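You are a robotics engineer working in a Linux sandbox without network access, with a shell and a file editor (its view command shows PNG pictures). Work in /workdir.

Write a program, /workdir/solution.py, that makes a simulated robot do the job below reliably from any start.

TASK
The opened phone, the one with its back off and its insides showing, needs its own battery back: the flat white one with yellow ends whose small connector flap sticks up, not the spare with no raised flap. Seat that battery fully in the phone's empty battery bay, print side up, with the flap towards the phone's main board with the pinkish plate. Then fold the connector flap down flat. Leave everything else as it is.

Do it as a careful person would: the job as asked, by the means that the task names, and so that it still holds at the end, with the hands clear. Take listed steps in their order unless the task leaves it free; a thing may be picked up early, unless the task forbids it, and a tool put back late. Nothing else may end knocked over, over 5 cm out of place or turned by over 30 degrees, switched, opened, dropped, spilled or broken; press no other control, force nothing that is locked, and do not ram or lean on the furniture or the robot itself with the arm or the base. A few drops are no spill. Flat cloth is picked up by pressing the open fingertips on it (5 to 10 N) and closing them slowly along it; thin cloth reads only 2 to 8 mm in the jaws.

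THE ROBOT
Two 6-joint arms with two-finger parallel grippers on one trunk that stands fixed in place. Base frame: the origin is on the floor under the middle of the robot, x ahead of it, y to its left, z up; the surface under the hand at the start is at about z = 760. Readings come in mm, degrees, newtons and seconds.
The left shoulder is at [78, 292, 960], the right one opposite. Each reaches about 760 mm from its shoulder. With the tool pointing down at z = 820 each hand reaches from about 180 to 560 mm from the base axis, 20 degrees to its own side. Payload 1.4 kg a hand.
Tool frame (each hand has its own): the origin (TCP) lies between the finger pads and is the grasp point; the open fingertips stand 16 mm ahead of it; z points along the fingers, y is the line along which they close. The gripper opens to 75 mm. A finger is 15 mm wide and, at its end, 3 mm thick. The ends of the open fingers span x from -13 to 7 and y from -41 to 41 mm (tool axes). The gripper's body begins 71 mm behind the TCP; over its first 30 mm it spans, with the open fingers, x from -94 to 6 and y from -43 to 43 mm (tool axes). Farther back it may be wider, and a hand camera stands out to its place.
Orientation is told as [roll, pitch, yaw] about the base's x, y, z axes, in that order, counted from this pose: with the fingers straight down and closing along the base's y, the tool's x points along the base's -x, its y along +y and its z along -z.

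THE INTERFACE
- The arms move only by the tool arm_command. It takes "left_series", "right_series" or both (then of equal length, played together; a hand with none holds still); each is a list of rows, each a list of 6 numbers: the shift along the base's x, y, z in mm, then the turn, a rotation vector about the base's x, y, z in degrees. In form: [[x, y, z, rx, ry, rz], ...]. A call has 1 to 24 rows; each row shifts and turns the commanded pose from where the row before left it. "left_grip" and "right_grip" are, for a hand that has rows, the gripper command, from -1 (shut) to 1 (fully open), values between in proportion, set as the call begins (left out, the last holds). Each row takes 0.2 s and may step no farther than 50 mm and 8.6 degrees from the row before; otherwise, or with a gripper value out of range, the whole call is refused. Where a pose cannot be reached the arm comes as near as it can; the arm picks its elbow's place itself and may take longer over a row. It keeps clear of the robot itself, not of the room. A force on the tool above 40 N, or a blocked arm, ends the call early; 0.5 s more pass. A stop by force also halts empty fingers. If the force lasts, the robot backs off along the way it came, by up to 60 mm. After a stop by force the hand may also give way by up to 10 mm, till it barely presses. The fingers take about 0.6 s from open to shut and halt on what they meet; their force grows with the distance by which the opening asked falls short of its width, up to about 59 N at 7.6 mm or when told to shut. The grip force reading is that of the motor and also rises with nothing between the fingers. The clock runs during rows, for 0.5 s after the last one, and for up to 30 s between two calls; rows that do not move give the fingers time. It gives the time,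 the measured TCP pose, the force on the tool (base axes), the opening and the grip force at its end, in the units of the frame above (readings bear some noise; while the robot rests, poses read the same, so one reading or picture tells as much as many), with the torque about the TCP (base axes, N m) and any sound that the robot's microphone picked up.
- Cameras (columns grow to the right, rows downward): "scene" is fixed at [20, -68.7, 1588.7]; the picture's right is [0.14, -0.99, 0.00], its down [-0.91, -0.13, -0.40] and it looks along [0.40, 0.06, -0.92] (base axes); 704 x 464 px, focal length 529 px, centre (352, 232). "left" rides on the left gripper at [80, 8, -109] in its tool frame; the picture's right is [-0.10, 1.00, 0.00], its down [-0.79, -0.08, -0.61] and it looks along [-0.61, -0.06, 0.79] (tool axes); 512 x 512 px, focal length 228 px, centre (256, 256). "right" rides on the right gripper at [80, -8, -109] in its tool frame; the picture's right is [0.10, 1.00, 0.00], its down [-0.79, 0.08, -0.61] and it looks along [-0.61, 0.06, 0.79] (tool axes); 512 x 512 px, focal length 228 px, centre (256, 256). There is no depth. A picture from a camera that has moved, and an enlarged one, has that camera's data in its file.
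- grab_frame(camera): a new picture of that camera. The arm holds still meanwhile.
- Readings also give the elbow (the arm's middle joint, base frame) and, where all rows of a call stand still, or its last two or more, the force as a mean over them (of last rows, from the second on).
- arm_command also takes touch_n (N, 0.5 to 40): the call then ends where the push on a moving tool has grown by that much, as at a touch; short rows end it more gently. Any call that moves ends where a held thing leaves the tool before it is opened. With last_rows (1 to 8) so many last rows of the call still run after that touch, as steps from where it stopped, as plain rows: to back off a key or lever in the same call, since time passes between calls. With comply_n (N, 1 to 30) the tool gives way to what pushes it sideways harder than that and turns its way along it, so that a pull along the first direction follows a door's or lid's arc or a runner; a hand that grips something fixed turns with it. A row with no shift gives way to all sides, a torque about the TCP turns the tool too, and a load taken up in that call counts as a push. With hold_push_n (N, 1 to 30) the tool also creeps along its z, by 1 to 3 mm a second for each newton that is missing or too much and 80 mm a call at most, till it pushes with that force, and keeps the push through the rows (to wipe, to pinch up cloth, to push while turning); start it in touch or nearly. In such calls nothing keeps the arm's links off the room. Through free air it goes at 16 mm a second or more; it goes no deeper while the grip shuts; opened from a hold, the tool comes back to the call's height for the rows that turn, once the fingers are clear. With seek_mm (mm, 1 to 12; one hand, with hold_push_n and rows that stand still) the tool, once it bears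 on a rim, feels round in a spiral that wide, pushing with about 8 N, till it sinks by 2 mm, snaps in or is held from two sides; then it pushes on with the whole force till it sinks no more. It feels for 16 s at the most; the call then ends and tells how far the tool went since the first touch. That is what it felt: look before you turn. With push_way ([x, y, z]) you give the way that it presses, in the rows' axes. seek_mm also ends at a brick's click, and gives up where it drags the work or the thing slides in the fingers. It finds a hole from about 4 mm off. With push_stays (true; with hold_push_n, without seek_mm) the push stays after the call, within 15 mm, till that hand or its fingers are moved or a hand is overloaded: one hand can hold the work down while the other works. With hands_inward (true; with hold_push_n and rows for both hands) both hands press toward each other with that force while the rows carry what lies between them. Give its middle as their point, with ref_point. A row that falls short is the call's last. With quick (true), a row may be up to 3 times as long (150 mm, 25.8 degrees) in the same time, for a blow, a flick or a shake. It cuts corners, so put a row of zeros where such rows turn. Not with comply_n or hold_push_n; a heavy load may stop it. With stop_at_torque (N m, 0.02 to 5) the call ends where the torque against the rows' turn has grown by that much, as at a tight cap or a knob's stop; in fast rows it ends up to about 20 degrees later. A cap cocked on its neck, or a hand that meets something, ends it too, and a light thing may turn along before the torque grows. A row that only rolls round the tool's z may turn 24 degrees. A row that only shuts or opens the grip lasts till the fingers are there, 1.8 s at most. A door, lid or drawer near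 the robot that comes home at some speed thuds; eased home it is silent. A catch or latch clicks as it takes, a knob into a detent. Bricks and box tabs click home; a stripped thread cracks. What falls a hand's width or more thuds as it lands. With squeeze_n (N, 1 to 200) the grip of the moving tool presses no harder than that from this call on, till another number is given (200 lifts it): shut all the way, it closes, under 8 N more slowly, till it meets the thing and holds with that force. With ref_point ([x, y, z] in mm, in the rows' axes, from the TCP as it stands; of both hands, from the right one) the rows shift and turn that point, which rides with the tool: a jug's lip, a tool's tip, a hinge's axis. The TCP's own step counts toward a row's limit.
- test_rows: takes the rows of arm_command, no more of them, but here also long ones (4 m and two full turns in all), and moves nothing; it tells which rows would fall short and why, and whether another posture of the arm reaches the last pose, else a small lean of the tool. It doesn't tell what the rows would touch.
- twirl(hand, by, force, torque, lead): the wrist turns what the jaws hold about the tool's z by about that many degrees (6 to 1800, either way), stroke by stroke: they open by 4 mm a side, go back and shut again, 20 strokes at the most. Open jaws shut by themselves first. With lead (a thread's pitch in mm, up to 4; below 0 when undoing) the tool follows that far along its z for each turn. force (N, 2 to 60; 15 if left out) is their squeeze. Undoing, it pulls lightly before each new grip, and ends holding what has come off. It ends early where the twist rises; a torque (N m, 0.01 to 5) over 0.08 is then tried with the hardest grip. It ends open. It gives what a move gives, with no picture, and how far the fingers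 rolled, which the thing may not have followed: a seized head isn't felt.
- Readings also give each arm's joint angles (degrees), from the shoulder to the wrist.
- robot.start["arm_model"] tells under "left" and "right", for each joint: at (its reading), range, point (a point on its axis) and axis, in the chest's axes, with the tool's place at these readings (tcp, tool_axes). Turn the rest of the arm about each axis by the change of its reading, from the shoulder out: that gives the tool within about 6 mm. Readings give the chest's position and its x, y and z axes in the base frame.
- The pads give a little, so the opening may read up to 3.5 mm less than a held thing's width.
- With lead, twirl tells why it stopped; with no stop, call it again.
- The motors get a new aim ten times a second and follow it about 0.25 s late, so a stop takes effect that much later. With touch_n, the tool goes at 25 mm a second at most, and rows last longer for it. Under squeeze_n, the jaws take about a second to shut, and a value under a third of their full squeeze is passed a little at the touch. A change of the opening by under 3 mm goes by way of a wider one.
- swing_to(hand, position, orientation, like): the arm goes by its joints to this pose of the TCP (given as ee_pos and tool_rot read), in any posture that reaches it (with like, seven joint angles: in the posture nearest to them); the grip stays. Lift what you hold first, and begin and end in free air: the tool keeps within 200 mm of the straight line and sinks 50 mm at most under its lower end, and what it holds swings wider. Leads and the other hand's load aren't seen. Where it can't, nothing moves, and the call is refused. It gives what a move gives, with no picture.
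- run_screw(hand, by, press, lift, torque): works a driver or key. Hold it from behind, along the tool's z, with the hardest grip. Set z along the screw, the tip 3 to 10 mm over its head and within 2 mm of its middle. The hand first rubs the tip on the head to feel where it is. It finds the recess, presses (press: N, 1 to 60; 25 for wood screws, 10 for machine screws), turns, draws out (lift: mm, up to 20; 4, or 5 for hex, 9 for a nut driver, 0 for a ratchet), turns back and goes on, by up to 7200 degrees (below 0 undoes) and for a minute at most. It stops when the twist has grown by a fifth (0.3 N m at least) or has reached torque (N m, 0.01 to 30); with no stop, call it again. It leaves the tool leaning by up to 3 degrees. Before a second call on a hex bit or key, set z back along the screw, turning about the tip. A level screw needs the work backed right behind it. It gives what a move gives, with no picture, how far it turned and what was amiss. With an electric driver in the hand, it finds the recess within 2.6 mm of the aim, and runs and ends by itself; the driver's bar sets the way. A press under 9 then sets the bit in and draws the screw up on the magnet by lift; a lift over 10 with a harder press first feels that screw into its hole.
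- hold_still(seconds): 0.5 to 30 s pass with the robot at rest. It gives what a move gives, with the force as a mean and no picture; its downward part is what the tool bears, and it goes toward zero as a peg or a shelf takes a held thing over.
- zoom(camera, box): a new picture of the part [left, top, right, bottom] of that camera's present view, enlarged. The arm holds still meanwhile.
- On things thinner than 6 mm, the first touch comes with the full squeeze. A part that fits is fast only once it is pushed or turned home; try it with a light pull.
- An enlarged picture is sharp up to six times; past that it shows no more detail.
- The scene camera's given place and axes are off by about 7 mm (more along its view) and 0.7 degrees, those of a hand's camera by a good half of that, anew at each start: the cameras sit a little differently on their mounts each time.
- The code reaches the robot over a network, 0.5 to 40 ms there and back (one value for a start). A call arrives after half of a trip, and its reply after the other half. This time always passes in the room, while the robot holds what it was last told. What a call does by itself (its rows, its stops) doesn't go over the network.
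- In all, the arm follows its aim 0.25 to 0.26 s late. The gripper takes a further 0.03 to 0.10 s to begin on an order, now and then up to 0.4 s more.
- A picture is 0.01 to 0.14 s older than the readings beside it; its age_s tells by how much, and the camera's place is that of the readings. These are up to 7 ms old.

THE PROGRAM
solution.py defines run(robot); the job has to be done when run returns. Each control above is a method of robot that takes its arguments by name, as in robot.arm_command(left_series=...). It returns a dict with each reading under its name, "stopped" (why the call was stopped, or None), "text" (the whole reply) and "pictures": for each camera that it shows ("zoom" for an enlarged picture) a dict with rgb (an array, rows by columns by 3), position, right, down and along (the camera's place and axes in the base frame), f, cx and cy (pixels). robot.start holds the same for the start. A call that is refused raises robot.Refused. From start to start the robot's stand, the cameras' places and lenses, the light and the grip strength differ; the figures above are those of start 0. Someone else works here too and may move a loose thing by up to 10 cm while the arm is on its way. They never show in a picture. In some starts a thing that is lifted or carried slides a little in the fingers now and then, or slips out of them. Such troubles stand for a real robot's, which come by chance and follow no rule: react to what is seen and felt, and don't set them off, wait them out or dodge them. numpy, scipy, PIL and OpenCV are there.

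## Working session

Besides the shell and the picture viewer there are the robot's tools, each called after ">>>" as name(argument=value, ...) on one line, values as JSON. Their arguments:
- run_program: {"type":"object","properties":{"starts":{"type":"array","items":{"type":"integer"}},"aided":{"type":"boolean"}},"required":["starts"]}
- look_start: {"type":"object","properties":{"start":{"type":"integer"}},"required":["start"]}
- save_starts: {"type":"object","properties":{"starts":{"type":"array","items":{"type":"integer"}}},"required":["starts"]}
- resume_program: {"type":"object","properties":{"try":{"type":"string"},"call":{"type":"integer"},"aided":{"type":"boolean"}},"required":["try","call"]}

Start 0 reads:
clock: 0.0
left_ee_pos: [364.2, 155.2, 941.3]
left_tool_rot: [0.1, -0.6, -0.2]
left_ft_force: [-0.6, 0.3, 0.0]
left_ft_torque: [0.0, -0.01, -0.02]
left_finger_gap: 75.1
left_finger_force: 0.1
left_joint angles: [22.8, 23.1, 0.0, 85.4, 71.0, 90.4, 22.6]
left_elbow: [174.0, 252.1, 1203.0]
right_ee_pos: [344.1, -191.9, 940.1]
right_tool_rot: [0.5, -0.1, 0.0]
right_ft_force: [0.3, 0.7, -0.7]
right_ft_torque: [0.01, 0.0, 0.01]
right_finger_gap: 75.1
right_finger_force: 0.0
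right_joint angles: [18.0, 16.3, 0.0, 94.9, 68.5, 89.6, 18.0]
right_elbow: [150.0, -271.0, 1212.7]
chest position: [-0.1, -0.1, 959.9]
chest axes: [[1.0, -0.0002, 0.0], [0.0002, 1.0, 0.0], [0.0, 0.0, 1.0]]
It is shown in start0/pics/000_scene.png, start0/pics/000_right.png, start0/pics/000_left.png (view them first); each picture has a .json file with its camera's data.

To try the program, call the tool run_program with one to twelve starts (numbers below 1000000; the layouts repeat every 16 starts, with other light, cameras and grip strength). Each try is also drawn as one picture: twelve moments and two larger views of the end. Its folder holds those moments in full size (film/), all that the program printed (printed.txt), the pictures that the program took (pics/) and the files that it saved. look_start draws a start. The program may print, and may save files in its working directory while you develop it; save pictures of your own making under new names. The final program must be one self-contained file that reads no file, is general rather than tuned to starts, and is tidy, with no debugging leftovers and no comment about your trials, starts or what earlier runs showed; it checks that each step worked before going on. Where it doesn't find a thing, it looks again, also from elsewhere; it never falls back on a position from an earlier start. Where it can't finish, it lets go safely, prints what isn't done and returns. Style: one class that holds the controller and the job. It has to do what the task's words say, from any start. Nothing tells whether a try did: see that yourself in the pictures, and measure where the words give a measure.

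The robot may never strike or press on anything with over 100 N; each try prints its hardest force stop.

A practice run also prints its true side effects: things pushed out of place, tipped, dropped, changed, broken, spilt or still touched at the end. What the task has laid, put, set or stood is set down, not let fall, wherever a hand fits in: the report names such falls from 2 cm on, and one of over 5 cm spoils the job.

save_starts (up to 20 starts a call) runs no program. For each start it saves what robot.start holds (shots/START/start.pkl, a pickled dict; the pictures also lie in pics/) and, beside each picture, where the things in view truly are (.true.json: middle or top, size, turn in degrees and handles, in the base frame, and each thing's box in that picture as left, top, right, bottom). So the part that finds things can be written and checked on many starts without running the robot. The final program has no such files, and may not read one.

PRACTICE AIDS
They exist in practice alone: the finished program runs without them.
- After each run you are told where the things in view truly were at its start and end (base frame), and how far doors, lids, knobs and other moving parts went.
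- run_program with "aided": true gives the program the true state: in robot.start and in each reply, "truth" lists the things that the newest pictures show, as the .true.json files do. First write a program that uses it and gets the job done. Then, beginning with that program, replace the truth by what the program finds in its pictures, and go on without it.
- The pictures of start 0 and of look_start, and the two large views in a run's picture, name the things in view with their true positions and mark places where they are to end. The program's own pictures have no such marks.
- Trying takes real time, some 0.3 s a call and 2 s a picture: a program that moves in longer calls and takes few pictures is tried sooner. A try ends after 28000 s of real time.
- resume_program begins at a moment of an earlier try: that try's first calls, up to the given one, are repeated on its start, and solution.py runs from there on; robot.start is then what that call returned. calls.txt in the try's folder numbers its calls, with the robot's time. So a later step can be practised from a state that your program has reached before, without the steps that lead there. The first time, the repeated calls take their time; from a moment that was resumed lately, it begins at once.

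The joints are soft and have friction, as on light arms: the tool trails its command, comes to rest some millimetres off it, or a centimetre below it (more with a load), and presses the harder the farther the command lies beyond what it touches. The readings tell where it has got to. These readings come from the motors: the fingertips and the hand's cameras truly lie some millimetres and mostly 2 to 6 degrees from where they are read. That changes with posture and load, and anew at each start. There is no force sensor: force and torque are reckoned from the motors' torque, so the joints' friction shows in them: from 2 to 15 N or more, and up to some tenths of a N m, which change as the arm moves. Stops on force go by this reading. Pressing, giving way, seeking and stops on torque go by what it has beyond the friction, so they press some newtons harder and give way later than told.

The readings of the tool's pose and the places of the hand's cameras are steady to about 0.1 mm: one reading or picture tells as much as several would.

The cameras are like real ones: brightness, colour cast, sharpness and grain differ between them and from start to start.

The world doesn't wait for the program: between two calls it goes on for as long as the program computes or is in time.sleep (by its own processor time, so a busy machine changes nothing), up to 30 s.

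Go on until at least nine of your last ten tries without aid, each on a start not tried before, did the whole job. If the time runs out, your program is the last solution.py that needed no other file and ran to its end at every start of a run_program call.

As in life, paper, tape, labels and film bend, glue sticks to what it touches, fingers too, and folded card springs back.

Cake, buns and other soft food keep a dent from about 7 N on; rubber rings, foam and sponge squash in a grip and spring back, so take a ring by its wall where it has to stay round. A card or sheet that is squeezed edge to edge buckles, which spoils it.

```bash
cd /workdir; ls -laR . | head -50; cat start0/pics/*.json; nproc; free -g; python3 -V
```

```text
.:
total 16
drwxr-xr-x  4 agent agent 4096 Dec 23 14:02 .
drwxr-xr-x 22 root  root  4096 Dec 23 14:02 ..
drwxr-xr-x  2 agent agent 4096 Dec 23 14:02 pics
drwxr-xr-x  3 agent agent 4096 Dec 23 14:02 start0

./pics:
total 8
drwxr-xr-x 2 agent agent 4096 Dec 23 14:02 .
drwxr-xr-x 4 agent agent 4096 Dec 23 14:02 ..

./start0:
total 12
drwxr-xr-x 3 agent agent 4096 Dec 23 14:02 .
drwxr-xr-x 4 agent agent 4096 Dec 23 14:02 ..
drwxr-xr-x 2 agent agent 4096 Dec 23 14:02 pics

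./start0/pics:
total 1336
drwxr-xr-x 2 agent agent   4096 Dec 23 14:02 .
drwxr-xr-x 3 agent agent   4096 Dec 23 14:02 ..
-rw-r--r-- 1 agent agent    196 Jan  1  1970 000_left.json
-rw-r--r-- 1 agent agent 395219 Jan  1  1970 000_left.png
-rw-r--r-- 1 agent agent    197 Jan  1  1970 000_right.json
-rw-r--r-- 1 agent agent 438385 Jan  1  1970 000_right.png
-rw-r--r-- 1 agent agent    194 Jan  1  1970 000_scene.json
-rw-r--r-- 1 agent agent 505055 Jan  1  1970 000_scene.png
{"position": [283.6, 161.9, 1051.1], "right": [0.102, 0.9948, 0.0021], "down": [0.7792, -0.0811, 0.6214], "along": [0.6184, -0.0617, -0.7834], "f": 228.5, "cx": 256.0, "cy": 256.0, "age_s": 0.052}{"position": [264.2, -202.6, 1049.6], "right": [-0.0972, 0.9952, 0.0068], "down": [0.7851, 0.0725, 0.6151], "along": [0.6117, 0.0651, -0.7885], "f": 228.5, "cx": 256.0, "cy": 256.0, "age_s": 0.024}{"position": [20.0, -68.7, 1588.7], "right": [0.1375, -0.9905, 0.0], "down": [-0.9071, -0.126, -0.4015], "along": [0.3977, 0.0552, -0.9158], "f": 528.7, "cx": 352.0, "cy": 232.0, "age_s": 0.055}2
               total        used        free      shared  buff/cache   available
Mem:               3           0           3           0           0           3
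Swap:              0           0           0
Python 3.13.15
```

View /workdir/start0/pics/000_scene.png

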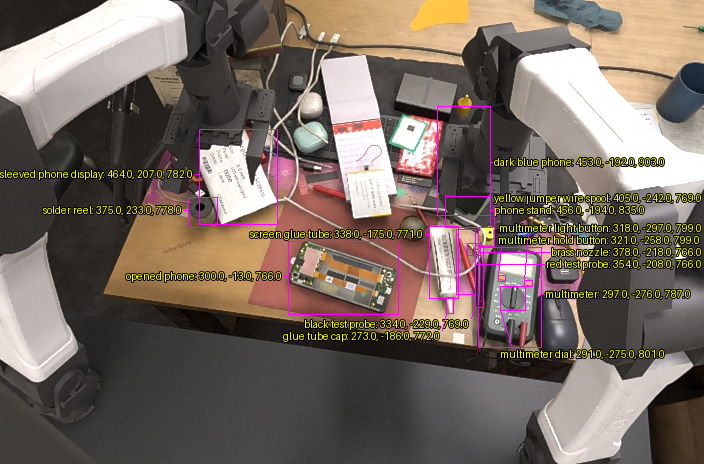

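View /workdir/start0/pics/000_right.png

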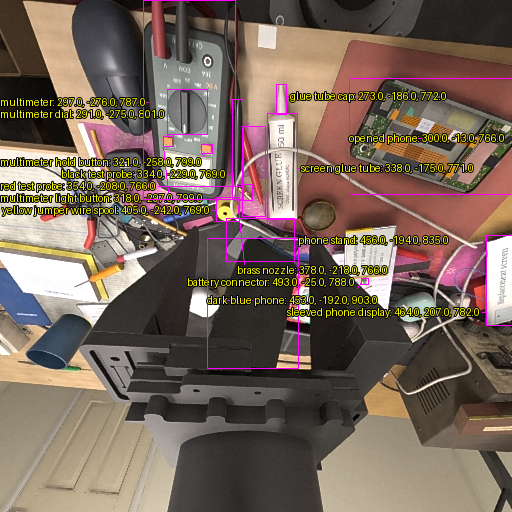

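View /workdir/start0/pics/000_left.png

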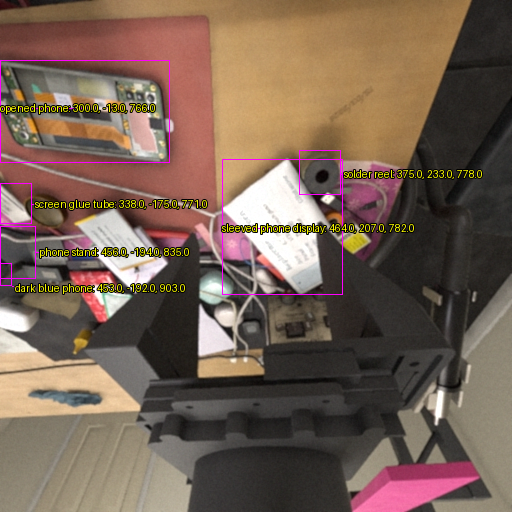

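>>> save_starts(starts=[0,1,2,3,4,5,6,7,8,9,10,11,12,13,14,15])

```text
shots/0: start.pkl, pics/000_scene.true.json, pics/000_right.true.json, pics/000_left.true.json
shots/1: start.pkl, pics/000_scene.true.json, pics/000_right.true.json, pics/000_left.true.json
shots/2: start.pkl, pics/000_scene.true.json, pics/000_right.true.json, pics/000_left.true.json
shots/3: start.pkl, pics/000_scene.true.json, pics/000_right.true.json, pics/000_left.true.json
shots/4: start.pkl, pics/000_scene.true.json, pics/000_right.true.json, pics/000_left.true.json
shots/5: start.pkl, pics/000_scene.true.json, pics/000_right.true.json, pics/000_left.true.json
shots/6: start.pkl, pics/000_scene.true.json, pics/000_right.true.json, pics/000_left.true.json
shots/7: start.pkl, pics/000_scene.true.json, pics/000_right.true.json, pics/000_left.true.json
shots/8: start.pkl, pics/000_scene.true.json, pics/000_right.true.json, pics/000_left.true.json
shots/9: start.pkl, pics/000_scene.true.json, pics/000_right.true.json, pics/000_left.true.json
shots/10: start.pkl, pics/000_scene.true.json, pics/000_right.true.json, pics/000_left.true.json
shots/11: start.pkl, pics/000_scene.true.json, pics/000_right.true.json, pics/000_left.true.json
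shots/12: start.pkl, pics/000_scene.true.json, pics/000_right.true.json, pics/000_left.true.json
shots/13: start.pkl, pics/000_scene.true.json, pics/000_right.true.json, pics/000_left.true.json
shots/14: start.pkl, pics/000_scene.true.json, pics/000_right.true.json, pics/000_left.true.json
shots/15: start.pkl, pics/000_scene.true.json, pics/000_right.true.json, pics/000_left.true.json
```

>>> look_start(start=1)

```text
clock: 0.0
left_ee_pos: [348.1, 189.3, 940.7]
left_tool_rot: [0.2, -0.5, -0.2]
left_ft_force: [-0.2, 0.4, 0.3]
left_ft_torque: [0.01, 0.02, -0.01]
left_finger_gap: 74.9
left_finger_force: 0.1
left_joint angles: [18.6, 17.1, 0.0, 93.6, 68.8, 90.4, 18.5]
left_elbow: [152.8, 268.9, 1212.0]
right_ee_pos: [301.5, -140.4, 996.7]
right_tool_rot: [0.4, 0.1, 0.2]
right_ft_force: [-0.3, -0.7, -0.5]
right_ft_torque: [0.03, 0.02, 0.01]
right_finger_gap: 74.9
right_finger_force: 0.0
right_joint angles: [29.1, 12.1, 0.0, 87.4, 80.4, 89.6, 28.8]
right_elbow: [125.9, -263.1, 1217.9]
chest position: [0.1, 0.0, 960.0]
chest axes: [[1.0, -0.0002, 0.0], [0.0002, 1.0, 0.0], [0.0, 0.0, 1.0]]
pictures: runs/002_start1/pics/000_scene.png, runs/002_start1/pics/000_right.png, runs/002_start1/pics/000_left.png
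```

```bash
cd /workdir; python3 -c "
import json,pickle
for c in ['scene','right','left']:
    print(c); 
    d=json.load(open(f'shots/0/pics/000_{c}.true.json'))
    if isinstance(d,dict):
        for k,v in d.items(): print(k,v)
    else:
        for x in d: print(x)
s=pickle.load(open('shots/0/start.pkl','rb'))
for k,v in s.items():
    if k!='pictures': print(k,':',v)
"
```

```text
scene
time_s 0.0
things [{'name': 'opened phone', 'centre': [300.0, -13.0, 766.0], 'size': [164.0, 76.0, 8.0], 'yaw': -101.0, 'tilt': 0, 'foot_top_z': [762.0, 770.0], 'box': [288, 241, 398, 314]}, {'name': 'battery connector', 'centre': [493.0, -25.0, 788.0], 'handles': [[494.0, -25.0, 789.0]], 'moves': 'turns', 'axis': [0.27, -0.96, -0.03], 'pivot': [490.0, -26.0, 784.0], 'now': 40.0, 'shut_open': [0.0, 70.0]}, {'name': 'dark blue phone', 'centre': [453.0, -192.0, 903.0], 'size': [76.0, 164.0, 8.0], 'yaw': -120.0, 'tilt': 66, 'foot_top_z': [826.0, 980.0], 'box': [437, 106, 490, 215]}, {'name': 'multimeter hold button', 'centre': [321.0, -258.0, 799.0], 'handles': [[321.0, -258.0, 801.0]], 'moves': 'slides', 'axis': [0.0, 0.0, -1.0], 'now': -0.0, 'shut_open': [0.0, 2.0], 'box': [498, 275, 505, 281]}, {'name': 'phone stand', 'centre': [456.0, -194.0, 835.0], 'size': [70.0, 91.0, 151.0], 'yaw': -120.0, 'tilt': 0, 'foot_top_z': [760.0, 911.0], 'box': [445, 196, 490, 227]}, {'name': 'multimeter dial', 'centre': [291.0, -275.0, 801.0], 'handles': [[291.0, -275.0, 805.0]], 'moves': 'turns', 'axis': [0.0, 0.0, 1.0], 'pivot': [291.0, -275.0, 800.0], 'now': 0.0, 'shut_open': [0.0, 225.0], 'box': [500, 286, 525, 310]}, {'name': 'black test probe', 'centre': [334.0, -229.0, 769.0], 'size': [114.0, 11.0, 11.0], 'yaw': 179.0, 'tilt': 38, 'foot_top_z': [753.0, 786.0], 'box': [475, 245, 483, 307]}, {'name':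 'screen glue tube', 'centre': [338.0, -175.0, 771.0], 'size': [151.0, 38.0, 23.0], 'yaw': -171.0, 'tilt': 5, 'foot_top_z': [758.0, 785.0], 'box': [429, 226, 458, 298]}, {'name': 'red test probe', 'centre': [354.0, -208.0, 766.0], 'size': [114.0, 11.0, 11.0], 'yaw': -160.0, 'tilt': 2, 'foot_top_z': [759.0, 773.0], 'box': [456, 229, 475, 294]}, {'name': 'multimeter light button', 'centre': [318.0, -297.0, 799.0], 'handles': [[318.0, -297.0, 801.0]], 'moves': 'slides', 'axis': [0.0, 0.0, -1.0], 'now': -0.0, 'shut_open': [0.0, 2.0], 'box': [524, 280, 532, 286]}, {'name': 'brass nozzle', 'centre': [378.0, -218.0, 766.0], 'size': [22.0, 8.0, 8.0], 'yaw': -134.0, 'tilt': 15, 'foot_top_z': [759.0, 773.0], 'box': [467, 243, 480, 255]}, {'name': 'solder reel', 'centre': [375.0, 233.0, 778.0], 'size': [39.0, 37.0, 37.0], 'yaw': -90.0, 'tilt': 0, 'foot_top_z': [760.0, 797.0], 'box': [188, 197, 217, 227]}, {'name': 'glue tube cap', 'centre': [273.0, -186.0, 772.0], 'size': [26.0, 11.0, 11.0], 'yaw': -171.0, 'tilt': 5, 'foot_top_z': [766.0, 777.0], 'box': [446, 297, 453, 313]}, {'name': 'multimeter', 'centre': [297.0, -276.0, 787.0], 'size': [78.0, 160.0, 55.0], 'yaw': -95.0, 'tilt': 0, 'foot_top_z': [760.0, 815.0], 'box': [478, 247, 541, 347]}, {'name': 'yellow jumper wire spool', 'centre': [405.0, -242.0, 769.0], 'size': [32.0, 32.0, 18.0], 'yaw': -90.0, 'tilt': 0, 'foot_top_z': [760.0, 778.0], 'box': [478, 227, 494, 246]}, {'name': 'sleeved phone display', 'centre': [464.0, 207.0, 782.0], 'size': [190.0, 98.0, 8.0], 'yaw': -147.0, 'tilt': 2, 'foot_top_z': [774.0, 789.0], 'box': [199, 129, 277, 224]}]
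right
time_s 0.0
things [{'name': 'opened phone', 'centre': [300.0, -13.0, 766.0], 'size': [164.0, 76.0, 8.0], 'yaw': -101.0, 'tilt': 0, 'foot_top_z': [762.0, 770.0], 'box': [349, 78, 512, 194]}, {'name': 'battery connector', 'centre': [493.0, -25.0, 788.0], 'handles': [[494.0, -25.0, 789.0]], 'moves': 'turns', 'axis': [0.27, -0.96, -0.03], 'pivot': [490.0, -26.0, 784.0], 'now': 40.0, 'shut_open': [0.0, 70.0], 'box': [361, 278, 368, 284]}, {'name': 'dark blue phone', 'centre': [453.0, -192.0, 903.0], 'size': [76.0, 164.0, 8.0], 'yaw': -120.0, 'tilt': 66, 'foot_top_z': [826.0, 980.0], 'box': [207, 238, 298, 368]}, {'name': 'multimeter hold button', 'centre': [321.0, -258.0, 799.0], 'handles': [[321.0, -258.0, 801.0]], 'moves': 'slides', 'axis': [0.0, 0.0, -1.0], 'now': -0.0, 'shut_open': [0.0, 2.0], 'box': [201, 144, 212, 153]}, {'name': 'phone stand', 'centre': [456.0, -194.0, 835.0], 'size': [70.0, 91.0, 151.0], 'yaw': -120.0, 'tilt': 0, 'foot_top_z': [760.0, 911.0], 'box': [226, 218, 294, 261]}, {'name': 'multimeter dial', 'centre': [291.0, -275.0, 801.0], 'handles': [[291.0, -275.0, 805.0]], 'moves': 'turns', 'axis': [0.0, 0.0, 1.0], 'pivot': [291.0, -275.0, 800.0], 'now': 0.0, 'shut_open': [0.0, 225.0], 'box': [167, 89, 207, 134]}, {'name': 'black test probe', 'centre': [334.0, -229.0, 769.0], 'size': [114.0, 11.0, 11.0], 'yaw': 179.0, 'tilt': 38, 'foot_top_z': [753.0, 786.0], 'box': [232, 99, 243, 199]}, {'name': 'screen glue tube', 'centre': [338.0, -175.0, 771.0], 'size': [151.0, 38.0, 23.0], 'yaw': -171.0, 'tilt': 5, 'foot_top_z': [758.0, 785.0], 'box': [267, 113, 297, 219]}, {'name': 'red test probe', 'centre': [354.0, -208.0, 766.0], 'size': [114.0, 11.0, 11.0], 'yaw': -160.0, 'tilt': 2, 'foot_top_z': [759.0, 773.0], 'box': [242, 126, 265, 216]}, {'name': 'multimeter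 light button', 'centre': [318.0, -297.0, 799.0], 'handles': [[318.0, -297.0, 801.0]], 'moves': 'slides', 'axis': [0.0, 0.0, -1.0], 'now': -0.0, 'shut_open': [0.0, 2.0], 'box': [163, 136, 173, 146]}, {'name': 'brass nozzle', 'centre': [378.0, -218.0, 766.0], 'size': [22.0, 8.0, 8.0], 'yaw': -134.0, 'tilt': 15, 'foot_top_z': [759.0, 773.0], 'box': [237, 184, 252, 200]}, {'name': 'solder reel', 'centre': [375.0, 233.0, 778.0], 'size': [39.0, 37.0, 37.0], 'yaw': -90.0, 'tilt': 0, 'foot_top_z': [760.0, 797.0]}, {'name': 'glue tube cap', 'centre': [273.0, -186.0, 772.0], 'size': [26.0, 11.0, 11.0], 'yaw': -171.0, 'tilt': 5, 'foot_top_z': [766.0, 777.0], 'box': [276, 84, 286, 114]}, {'name': 'multimeter', 'centre': [297.0, -276.0, 787.0], 'size': [78.0, 160.0, 55.0], 'yaw': -95.0, 'tilt': 0, 'foot_top_z': [760.0, 815.0], 'box': [143, 0, 235, 199]}, {'name': 'yellow jumper wire spool', 'centre': [405.0, -242.0, 769.0], 'size': [32.0, 32.0, 18.0], 'yaw': -90.0, 'tilt': 0, 'foot_top_z': [760.0, 778.0], 'box': [216, 197, 239, 221]}, {'name': 'sleeved phone display', 'centre': [464.0, 207.0, 782.0], 'size': [190.0, 98.0, 8.0], 'yaw': -147.0, 'tilt': 2, 'foot_top_z': [774.0, 789.0], 'box': [486, 235, 512, 325]}]
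left
time_s 0.0
things [{'name': 'opened phone', 'centre': [300.0, -13.0, 766.0], 'size': [164.0, 76.0, 8.0], 'yaw': -101.0, 'tilt': 0, 'foot_top_z': [762.0, 770.0], 'box': [0, 60, 169, 162]}, {'name': 'battery connector', 'centre': [493.0, -25.0, 788.0], 'handles': [[494.0, -25.0, 789.0]], 'moves': 'turns', 'axis': [0.27, -0.96, -0.03], 'pivot': [490.0, -26.0, 784.0], 'now': 40.0, 'shut_open': [0.0, 70.0]}, {'name': 'dark blue phone', 'centre': [453.0, -192.0, 903.0], 'size': [76.0, 164.0, 8.0], 'yaw': -120.0, 'tilt': 66, 'foot_top_z': [826.0, 980.0], 'box': [0, 263, 11, 285]}, {'name': 'multimeter hold button', 'centre': [321.0, -258.0, 799.0], 'handles': [[321.0, -258.0, 801.0]], 'moves': 'slides', 'axis': [0.0, 0.0, -1.0], 'now': -0.0, 'shut_open': [0.0, 2.0]}, {'name': 'phone stand', 'centre': [456.0, -194.0, 835.0], 'size': [70.0, 91.0, 151.0], 'yaw': -120.0, 'tilt': 0, 'foot_top_z': [760.0, 911.0], 'box': [0, 226, 35, 278]}, {'name': 'multimeter dial', 'centre': [291.0, -275.0, 801.0], 'handles': [[291.0, -275.0, 805.0]], 'moves': 'turns', 'axis': [0.0, 0.0, 1.0], 'pivot': [291.0, -275.0, 800.0], 'now': 0.0, 'shut_open': [0.0, 225.0]}, {'name': 'black test probe', 'centre': [334.0, -229.0, 769.0], 'size': [114.0, 11.0, 11.0], 'yaw': 179.0, 'tilt': 38, 'foot_top_z': [753.0, 786.0]}, {'name': 'screen glue tube', 'centre': [338.0, -175.0, 771.0], 'size': [151.0, 38.0, 23.0], 'yaw': -171.0, 'tilt': 5, 'foot_top_z': [758.0, 785.0], 'box': [0, 183, 31, 223]}, {'name': 'red test probe', 'centre': [354.0, -208.0, 766.0], 'size': [114.0, 11.0, 11.0], 'yaw': -160.0, 'tilt': 2, 'foot_top_z': [759.0, 773.0]}, {'name': 'multimeter light button', 'centre': [318.0, -297.0, 799.0], 'handles': [[318.0, -297.0, 801.0]], 'moves': 'slides', 'axis': [0.0, 0.0, -1.0], 'now': -0.0, 'shut_open':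 [0.0, 2.0]}, {'name': 'brass nozzle', 'centre': [378.0, -218.0, 766.0], 'size': [22.0, 8.0, 8.0], 'yaw': -134.0, 'tilt': 15, 'foot_top_z': [759.0, 773.0]}, {'name': 'solder reel', 'centre': [375.0, 233.0, 778.0], 'size': [39.0, 37.0, 37.0], 'yaw': -90.0, 'tilt': 0, 'foot_top_z': [760.0, 797.0], 'box': [299, 150, 340, 194]}, {'name': 'glue tube cap', 'centre': [273.0, -186.0, 772.0], 'size': [26.0, 11.0, 11.0], 'yaw': -171.0, 'tilt': 5, 'foot_top_z': [766.0, 777.0]}, {'name': 'multimeter', 'centre': [297.0, -276.0, 787.0], 'size': [78.0, 160.0, 55.0], 'yaw': -95.0, 'tilt': 0, 'foot_top_z': [760.0, 815.0]}, {'name': 'yellow jumper wire spool', 'centre': [405.0, -242.0, 769.0], 'size': [32.0, 32.0, 18.0], 'yaw': -90.0, 'tilt': 0, 'foot_top_z': [760.0, 778.0]}, {'name': 'sleeved phone display', 'centre': [464.0, 207.0, 782.0], 'size': [190.0, 98.0, 8.0], 'yaw': -147.0, 'tilt': 2, 'foot_top_z': [774.0, 789.0], 'box': [222, 159, 342, 294]}]
stopped : None
text : clock: 0.0
left_ee_pos: [364.2, 155.2, 941.3]
left_tool_rot: [0.1, -0.6, -0.2]
left_ft_force: [-0.6, 0.3, 0.0]
left_ft_torque: [0.0, -0.01, -0.02]
left_finger_gap: 75.1
left_finger_force: 0.1
left_joint angles: [22.8, 23.1, 0.0, 85.4, 71.0, 90.4, 22.6]
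left_elbow: [174.0, 252.1, 1203.0]
right_ee_pos: [344.1, -191.9, 940.1]
right_tool_rot: [0.5, -0.1, 0.0]
right_ft_force: [0.3, 0.7, -0.7]
right_ft_torque: [0.01, 0.0, 0.01]
right_finger_gap: 75.1
right_finger_force: 0.0
right_joint angles: [18.0, 16.3, 0.0, 94.9, 68.5, 89.6, 18.0]
right_elbow: [150.0, -271.0, 1212.7]
chest position: [-0.1, -0.1, 959.9]
chest axes: [[1.0, -0.0002, 0.0], [0.0002, 1.0, 0.0], [0.0, 0.0, 1.0]]
clock : 0.0
left_ee_pos : [364.2, 155.2, 941.3]
left_tool_rot : [0.1, -0.6, -0.2]
left_ft_force : [-0.6, 0.3, 0.0]
left_ft_torque : [0.0, -0.01, -0.02]
left_finger_gap : 75.1
left_finger_force : 0.1
left_joint angles : [22.8, 23.1, 0.0, 85.4, 71.0, 90.4, 22.6]
left_elbow : [174.0, 252.1, 1203.0]
right_ee_pos : [344.1, -191.9, 940.1]
right_tool_rot : [0.5, -0.1, 0.0]
right_ft_force : [0.3, 0.7, -0.7]
right_ft_torque : [0.01, 0.0, 0.01]
right_finger_gap : 75.1
right_finger_force : 0.0
right_joint angles : [18.0, 16.3, 0.0, 94.9, 68.5, 89.6, 18.0]
right_elbow : [150.0, -271.0, 1212.7]
chest position : [-0.1, -0.1, 959.9]
chest axes : [[1.0, -0.0002, 0.0], [0.0002, 1.0, 0.0], [0.0, 0.0, 1.0]]
arm_model : {'left': {'at': [22.77, 23.1, 0.0, 85.36, 71.01, 90.37, 22.58], 'range': [[-148.0, 173.0], [-88.0, 118.0], [0.0, 0.0], [2.0, 175.0], [-88.0, 88.0], [2.0, 178.0], [-118.0, 118.0]], 'point': [[60.0, 300.0, -40.9], [78.4, 292.2, 0.0], [78.4, 292.2, 0.0], [173.9, 252.1, 242.8], [405.7, 154.8, 222.1], [442.8, 139.3, 148.5], [406.8, 154.7, 112.8]], 'axis': [[0.0, 0.0, -1.0], [0.3871, 0.9221, 0.0], [0.0, 0.0, 0.0], [0.3871, 0.9221, 0.0], [0.3871, 0.9221, 0.0], [0.922, -0.3871, 0.0091], [-0.0109, -0.0025, 0.9999]], 'slides': [False, False, False, False, False, False, False], 'tcp': [364.2, 155.2, -18.6], 'tool_axes': [[-0.9999, 0.0033, -0.0109], [0.0032, 1.0, 0.0025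], [0.0109, 0.0025, -0.9999]]}, 'right': {'at': [18.03, 16.35, 0.0, 94.87, 68.52, 89.58, 17.99], 'range': [[-148.0, 173.0], [-88.0, 118.0], [0.0, 0.0], [2.0, 175.0], [-88.0, 88.0], [2.0, 178.0], [-118.0, 118.0]], 'point': [[60.0, -300.0, -40.9], [79.0, -293.8, 0.0], [79.0, -293.8, 0.0], [149.7, -270.8, 253.3], [387.5, -193.3, 220.6], [425.4, -181.0, 146.8], [387.9, -193.0, 111.3]], 'axis': [[0.0, 0.0, 1.0], [-0.3096, 0.9509, 0.0], [0.0, 0.0, 0.0], [-0.3096, 0.9509, 0.0], [-0.3096, 0.9509, 0.0], [-0.9509, -0.3096, -0.0046], [0.0021, 0.0084, -1.0]], 'slides': [False, False, False, False, False, False, False], 'tcp': [344.2, -191.9, -19.8], 'tool_axes': [[-1.0, -0.0008, -0.0021], [-0.0008, 1.0, 0.0084], [0.0021, 0.0084, -1.0]]}}
```

View /workdir/runs/002_start1/pics/000_scene.png

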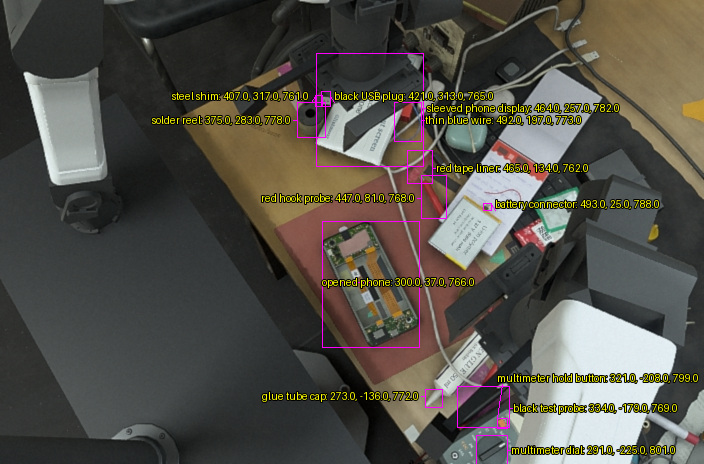

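```bash
cd /workdir; cat > m.py <<'E'
import json,pickle,numpy as np
from PIL import Image
names=set()
for s in range(16):
    st=pickle.load(open(f'shots/{s}/start.pkl','rb'))
    T={}
    for c in ['scene','right','left']:
        for t in json.load(open(f'shots/{s}/pics/000_{c}.true.json'))['things']: T[t['name']]=t
    names|=set(T)
    p=st['pictures']['scene']
    print(s,'cam',p['position'],p['along'],p['f'],p['rgb'].shape, st['left_ee_pos'],st['right_ee_pos'], st['pictures']['left']['f'])
    for n,t in T.items():
        if 'batter' in n or 'opened' in n or 'cell' in n: print('    ',{k:v for k,v in t.items() if k not in('box','moves','shut_open')})
print(names)
for k in range(4):
    im=Image.new('RGB',(1408,928))
    for i in range(4):
        st=pickle.load(open(f'shots/{k*4+i}/start.pkl','rb'))
        im.paste(Image.fromarray(st['pictures']['scene']['rgb']),((i%2)*704,(i//2)*464))
    im.save(f'pics/m{k}.png')
E
python3 m.py
```

```text
0 cam [  20.   -68.7 1588.7] [ 0.3977  0.0552 -0.9158] 528.7 (464, 704, 3) [364.2, 155.2, 941.3] [344.1, -191.9, 940.1] 228.5
     {'name': 'opened phone', 'centre': [300.0, -13.0, 766.0], 'size': [164.0, 76.0, 8.0], 'yaw': -101.0, 'tilt': 0, 'foot_top_z': [762.0, 770.0]}
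     {'name': 'battery connector', 'centre': [493.0, -25.0, 788.0], 'handles': [[494.0, -25.0, 789.0]], 'axis': [0.27, -0.96, -0.03], 'pivot': [490.0, -26.0, 784.0], 'now': 40.0}
1 cam [ 159.5 -126.5 1611.1] [ 0.1857  0.255  -0.9489] 637.4 (464, 704, 3) [348.1, 189.3, 940.7] [301.5, -140.4, 996.7] 228.5
     {'name': 'opened phone', 'centre': [300.0, 37.0, 766.0], 'size': [164.0, 76.0, 8.0], 'yaw': -101.0, 'tilt': 0, 'foot_top_z': [762.0, 770.0]}
     {'name': 'battery connector', 'centre': [493.0, 25.0, 788.0], 'handles': [[494.0, 25.0, 789.0]], 'axis': [0.27, -0.96, -0.03], 'pivot': [490.0, 24.0, 784.0], 'now': 40.0}
     {'name': 'opened phone volume button', 'centre': [270.0, 81.0, 766.0], 'handles': [[269.0, 81.0, 766.0]], 'axis': [0.98, -0.19, 0.0], 'now': -0.0}
2 cam [ 242.4  130.3 1622.1] [ 0.1387 -0.1769 -0.9744] 637.4 (464, 704, 3) [363.2, 155.4, 941.4] [365.4, -146.7, 940.8] 228.5
     {'name': 'opened phone', 'centre': [350.0, 37.0, 766.0], 'size': [164.0, 76.0, 8.0], 'yaw': -101.0, 'tilt': 0, 'foot_top_z': [762.0, 770.0]}
     {'name': 'battery connector', 'centre': [543.0, 25.0, 788.0], 'handles': [[544.0, 25.0, 789.0]], 'axis': [0.27, -0.96, -0.03], 'pivot': [540.0, 24.0, 784.0], 'now': 40.0}
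     {'name': 'opened phone volume button', 'centre': [320.0, 81.0, 766.0], 'handles': [[319.0, 81.0, 766.0]], 'axis': [0.98, -0.19, 0.0], 'now': -0.0}
3 cam [ 184.5  195.5 1610.9] [ 0.136  -0.3187 -0.9381] 637.4 (464, 704, 3) [362.3, 159.9, 941.0] [300.1, -140.6, 1005.2] 228.5
     {'name': 'opened phone', 'centre': [300.0, -13.0, 766.0], 'size': [164.0, 76.0, 8.0], 'yaw': -101.0, 'tilt': 0, 'foot_top_z': [762.0, 770.0]}
     {'name': 'battery connector', 'centre': [493.0, -25.0, 788.0], 'handles': [[494.0, -25.0, 789.0]], 'axis': [0.27, -0.96, -0.03], 'pivot': [490.0, -26.0, 784.0], 'now': 40.0}
4 cam [  19.6   99.8 1584.3] [ 0.3973 -0.1101 -0.9111] 539.2 (464, 704, 3) [299.8, 147.1, 975.6] [368.9, -137.0, 940.8] 228.5
     {'name': 'opened phone', 'centre': [300.0, 37.0, 766.0], 'size': [164.0, 76.0, 8.0], 'yaw': -101.0, 'tilt': 0, 'foot_top_z': [762.0, 770.0]}
     {'name': 'battery connector', 'centre': [493.0, 25.0, 788.0], 'handles': [[494.0, 25.0, 789.0]], 'axis': [0.27, -0.96, -0.03], 'pivot': [490.0, 24.0, 784.0], 'now': 40.0}
5 cam [ 245.   102.9 1627.4] [ 0.1348 -0.1305 -0.9822] 637.4 (464, 704, 3) [302.4, 141.5, 1000.0] [313.0, -114.6, 940.8] 228.5
     {'name': 'opened phone', 'centre': [350.0, 37.0, 766.0], 'size': [164.0, 76.0, 8.0], 'yaw': -101.0, 'tilt': 0, 'foot_top_z': [762.0, 770.0]}
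     {'name': 'battery connector', 'centre': [543.0, 25.0, 788.0], 'handles': [[544.0, 25.0, 789.0]], 'axis': [0.27, -0.96, -0.03], 'pivot': [540.0, 24.0, 784.0], 'now': 40.0}
6 cam [ 279.1   53.2 1631.3] [ 0.0112 -0.145  -0.9894] 637.4 (464, 704, 3) [319.3, 94.6, 941.0] [347.5, -188.7, 970.8] 228.5
     {'name': 'opened phone', 'centre': [300.0, -13.0, 766.0], 'size': [164.0, 76.0, 8.0], 'yaw': -101.0, 'tilt': 0, 'foot_top_z': [762.0, 770.0]}
     {'name': 'battery connector', 'centre': [493.0, -25.0, 788.0], 'handles': [[494.0, -25.0, 789.0]], 'axis': [0.27, -0.96, -0.03], 'pivot': [490.0, -26.0, 784.0], 'now': 40.0}
7 cam [ 103.5  131.8 1606.9] [ 0.2785 -0.1627 -0.9466] 581.3 (464, 704, 3) [290.0, 167.4, 1021.0] [364.3, -144.8, 940.7] 228.5
     {'name': 'opened phone', 'centre': [300.0, 37.0, 766.0], 'size': [164.0, 76.0, 8.0], 'yaw': -101.0, 'tilt': 0, 'foot_top_z': [762.0, 770.0]}
     {'name': 'battery connector', 'centre': [493.0, 25.0, 788.0], 'handles': [[494.0, 25.0, 789.0]], 'axis': [0.27, -0.96, -0.03], 'pivot': [490.0, 24.0, 784.0], 'now': 40.0}
8 cam [  89.8  -45.8 1595.2] [ 0.3673  0.0985 -0.9249] 534.2 (464, 704, 3) [300.4, 144.5, 969.8] [312.8, -114.2, 972.4] 228.5
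     {'name': 'opened phone', 'centre': [350.0, 37.0, 766.0], 'size': [164.0, 76.0, 8.0], 'yaw': -101.0, 'tilt': 0, 'foot_top_z': [762.0, 770.0]}
9 cam [ 224.8  -81.8 1637.3] [ 0.1051  0.0938 -0.99  ] 637.4 (464, 704, 3) [320.9, 87.8, 941.3] [336.4, -206.9, 940.6] 228.5
     {'name': 'opened phone', 'centre': [300.0, -13.0, 766.0], 'size': [164.0, 76.0, 8.0], 'yaw': -101.0, 'tilt': 0, 'foot_top_z': [762.0, 770.0]}
     {'name': 'battery connector', 'centre': [493.0, -25.0, 788.0], 'handles': [[494.0, -25.0, 789.0]], 'axis': [0.27, -0.96, -0.03], 'pivot': [490.0, -26.0, 784.0], 'now': 40.0}
     {'name': 'opened phone volume button', 'centre': [270.0, 31.0, 766.0], 'handles': [[269.0, 31.0, 766.0]], 'axis': [0.98, -0.19, 0.0], 'now': -0.0}
10 cam [  71.9  210.1 1579.7] [ 0.3141 -0.3106 -0.8971] 637.4 (464, 704, 3) [288.2, 166.9, 1015.0] [304.6, -133.2, 1008.1] 228.5
     {'name': 'opened phone', 'centre': [300.0, 37.0, 766.0], 'size': [164.0, 76.0, 8.0], 'yaw': -101.0, 'tilt': 0, 'foot_top_z': [762.0, 770.0]}
     {'name': 'battery connector', 'centre': [493.0, 25.0, 788.0], 'handles': [[494.0, 25.0, 789.0]], 'axis': [0.27, -0.96, -0.03], 'pivot': [490.0, 24.0, 784.0], 'now': 40.0}
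11 cam [ 253.2  -79.3 1625.4] [ 0.1223  0.1779 -0.9764] 637.4 (464, 704, 3) [339.6, 198.1, 973.0] [368.8, -140.1, 940.4] 228.5
     {'name': 'opened phone', 'centre': [350.0, 37.0, 766.0], 'size': [164.0, 76.0, 8.0], 'yaw': -101.0, 'tilt': 0, 'foot_top_z': [762.0, 770.0]}
     {'name': 'battery connector', 'centre': [543.0, 25.0, 788.0], 'handles': [[544.0, 25.0, 789.0]], 'axis': [0.27, -0.96, -0.03], 'pivot': [540.0, 24.0, 784.0], 'now': 40.0}
12 cam [ 148.9   41.5 1626.5] [ 0.2029 -0.0012 -0.9792] 496.3 (464, 704, 3) [356.9, 167.5, 940.5] [319.9, -90.5, 940.7] 228.5
     {'name': 'opened phone', 'centre': [300.0, 37.0, 766.0], 'size': [164.0, 76.0, 8.0], 'yaw': -101.0, 'tilt': 0, 'foot_top_z': [762.0, 770.0]}
13 cam [ 168.8  114.9 1974.3] [ 0.1716 -0.0737 -0.9824] 637.4 (464, 704, 3) [342.5, 196.5, 939.7] [312.6, -113.5, 941.1] 228.5
     {'name': 'opened phone', 'centre': [350.0, 37.0, 766.0], 'size': [164.0, 76.0, 8.0], 'yaw': -101.0, 'tilt': 0, 'foot_top_z': [762.0, 770.0]}
14 cam [ 173.8  140.5 1613.2] [ 0.2383 -0.1922 -0.952 ] 637.4 (464, 704, 3) [363.6, 150.7, 940.0] [317.1, -97.1, 940.3] 228.5
     {'name': 'opened phone', 'centre': [350.0, 37.0, 766.0], 'size': [164.0, 76.0, 8.0], 'yaw': -101.0, 'tilt': 0, 'foot_top_z': [762.0, 770.0]}
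     {'name': 'battery connector', 'centre': [543.0, 25.0, 788.0], 'handles': [[544.0, 25.0, 789.0]], 'axis': [0.27, -0.96, -0.03], 'pivot': [540.0, 24.0, 784.0], 'now': 40.0}
15 cam [  91.3  163.1 1587.2] [ 0.3576 -0.2289 -0.9054] 617.6 (464, 704, 3) [288.7, 169.4, 1008.8] [258.7, -87.5, 996.0] 228.5
     {'name': 'opened phone', 'centre': [350.0, 37.0, 766.0], 'size': [164.0, 76.0, 8.0], 'yaw': -101.0, 'tilt': 0, 'foot_top_z': [762.0, 770.0]}
{'dark blue phone power button', 'yellow jumper wire spool', 'dark blue phone', 'solder reel', 'red needle pick', 'black USB plug', 'red rubber work mat', 'multimeter dial', 'multimeter light button', 'black test lead', 'glue tube cap', 'heat tape roll', 'multimeter', 'red tape liner', 'looped white cable', 'battery connector', 'thin blue wire', 'red spares box', 'black test probe', 'red test probe', 'brass nozzle', 'opened phone volume button', 'multimeter hold button', 'hot air station power switch', 'flux tin', 'old grey cable', 'opened phone', 'sleeved phone display', 'short white cable', 'cut-off black USB plug', 'screen film', 'white screwdriver', 'left mouse button', 'screen glue tube', 'red hook probe', 'steel shim', 'phone stand'}
```

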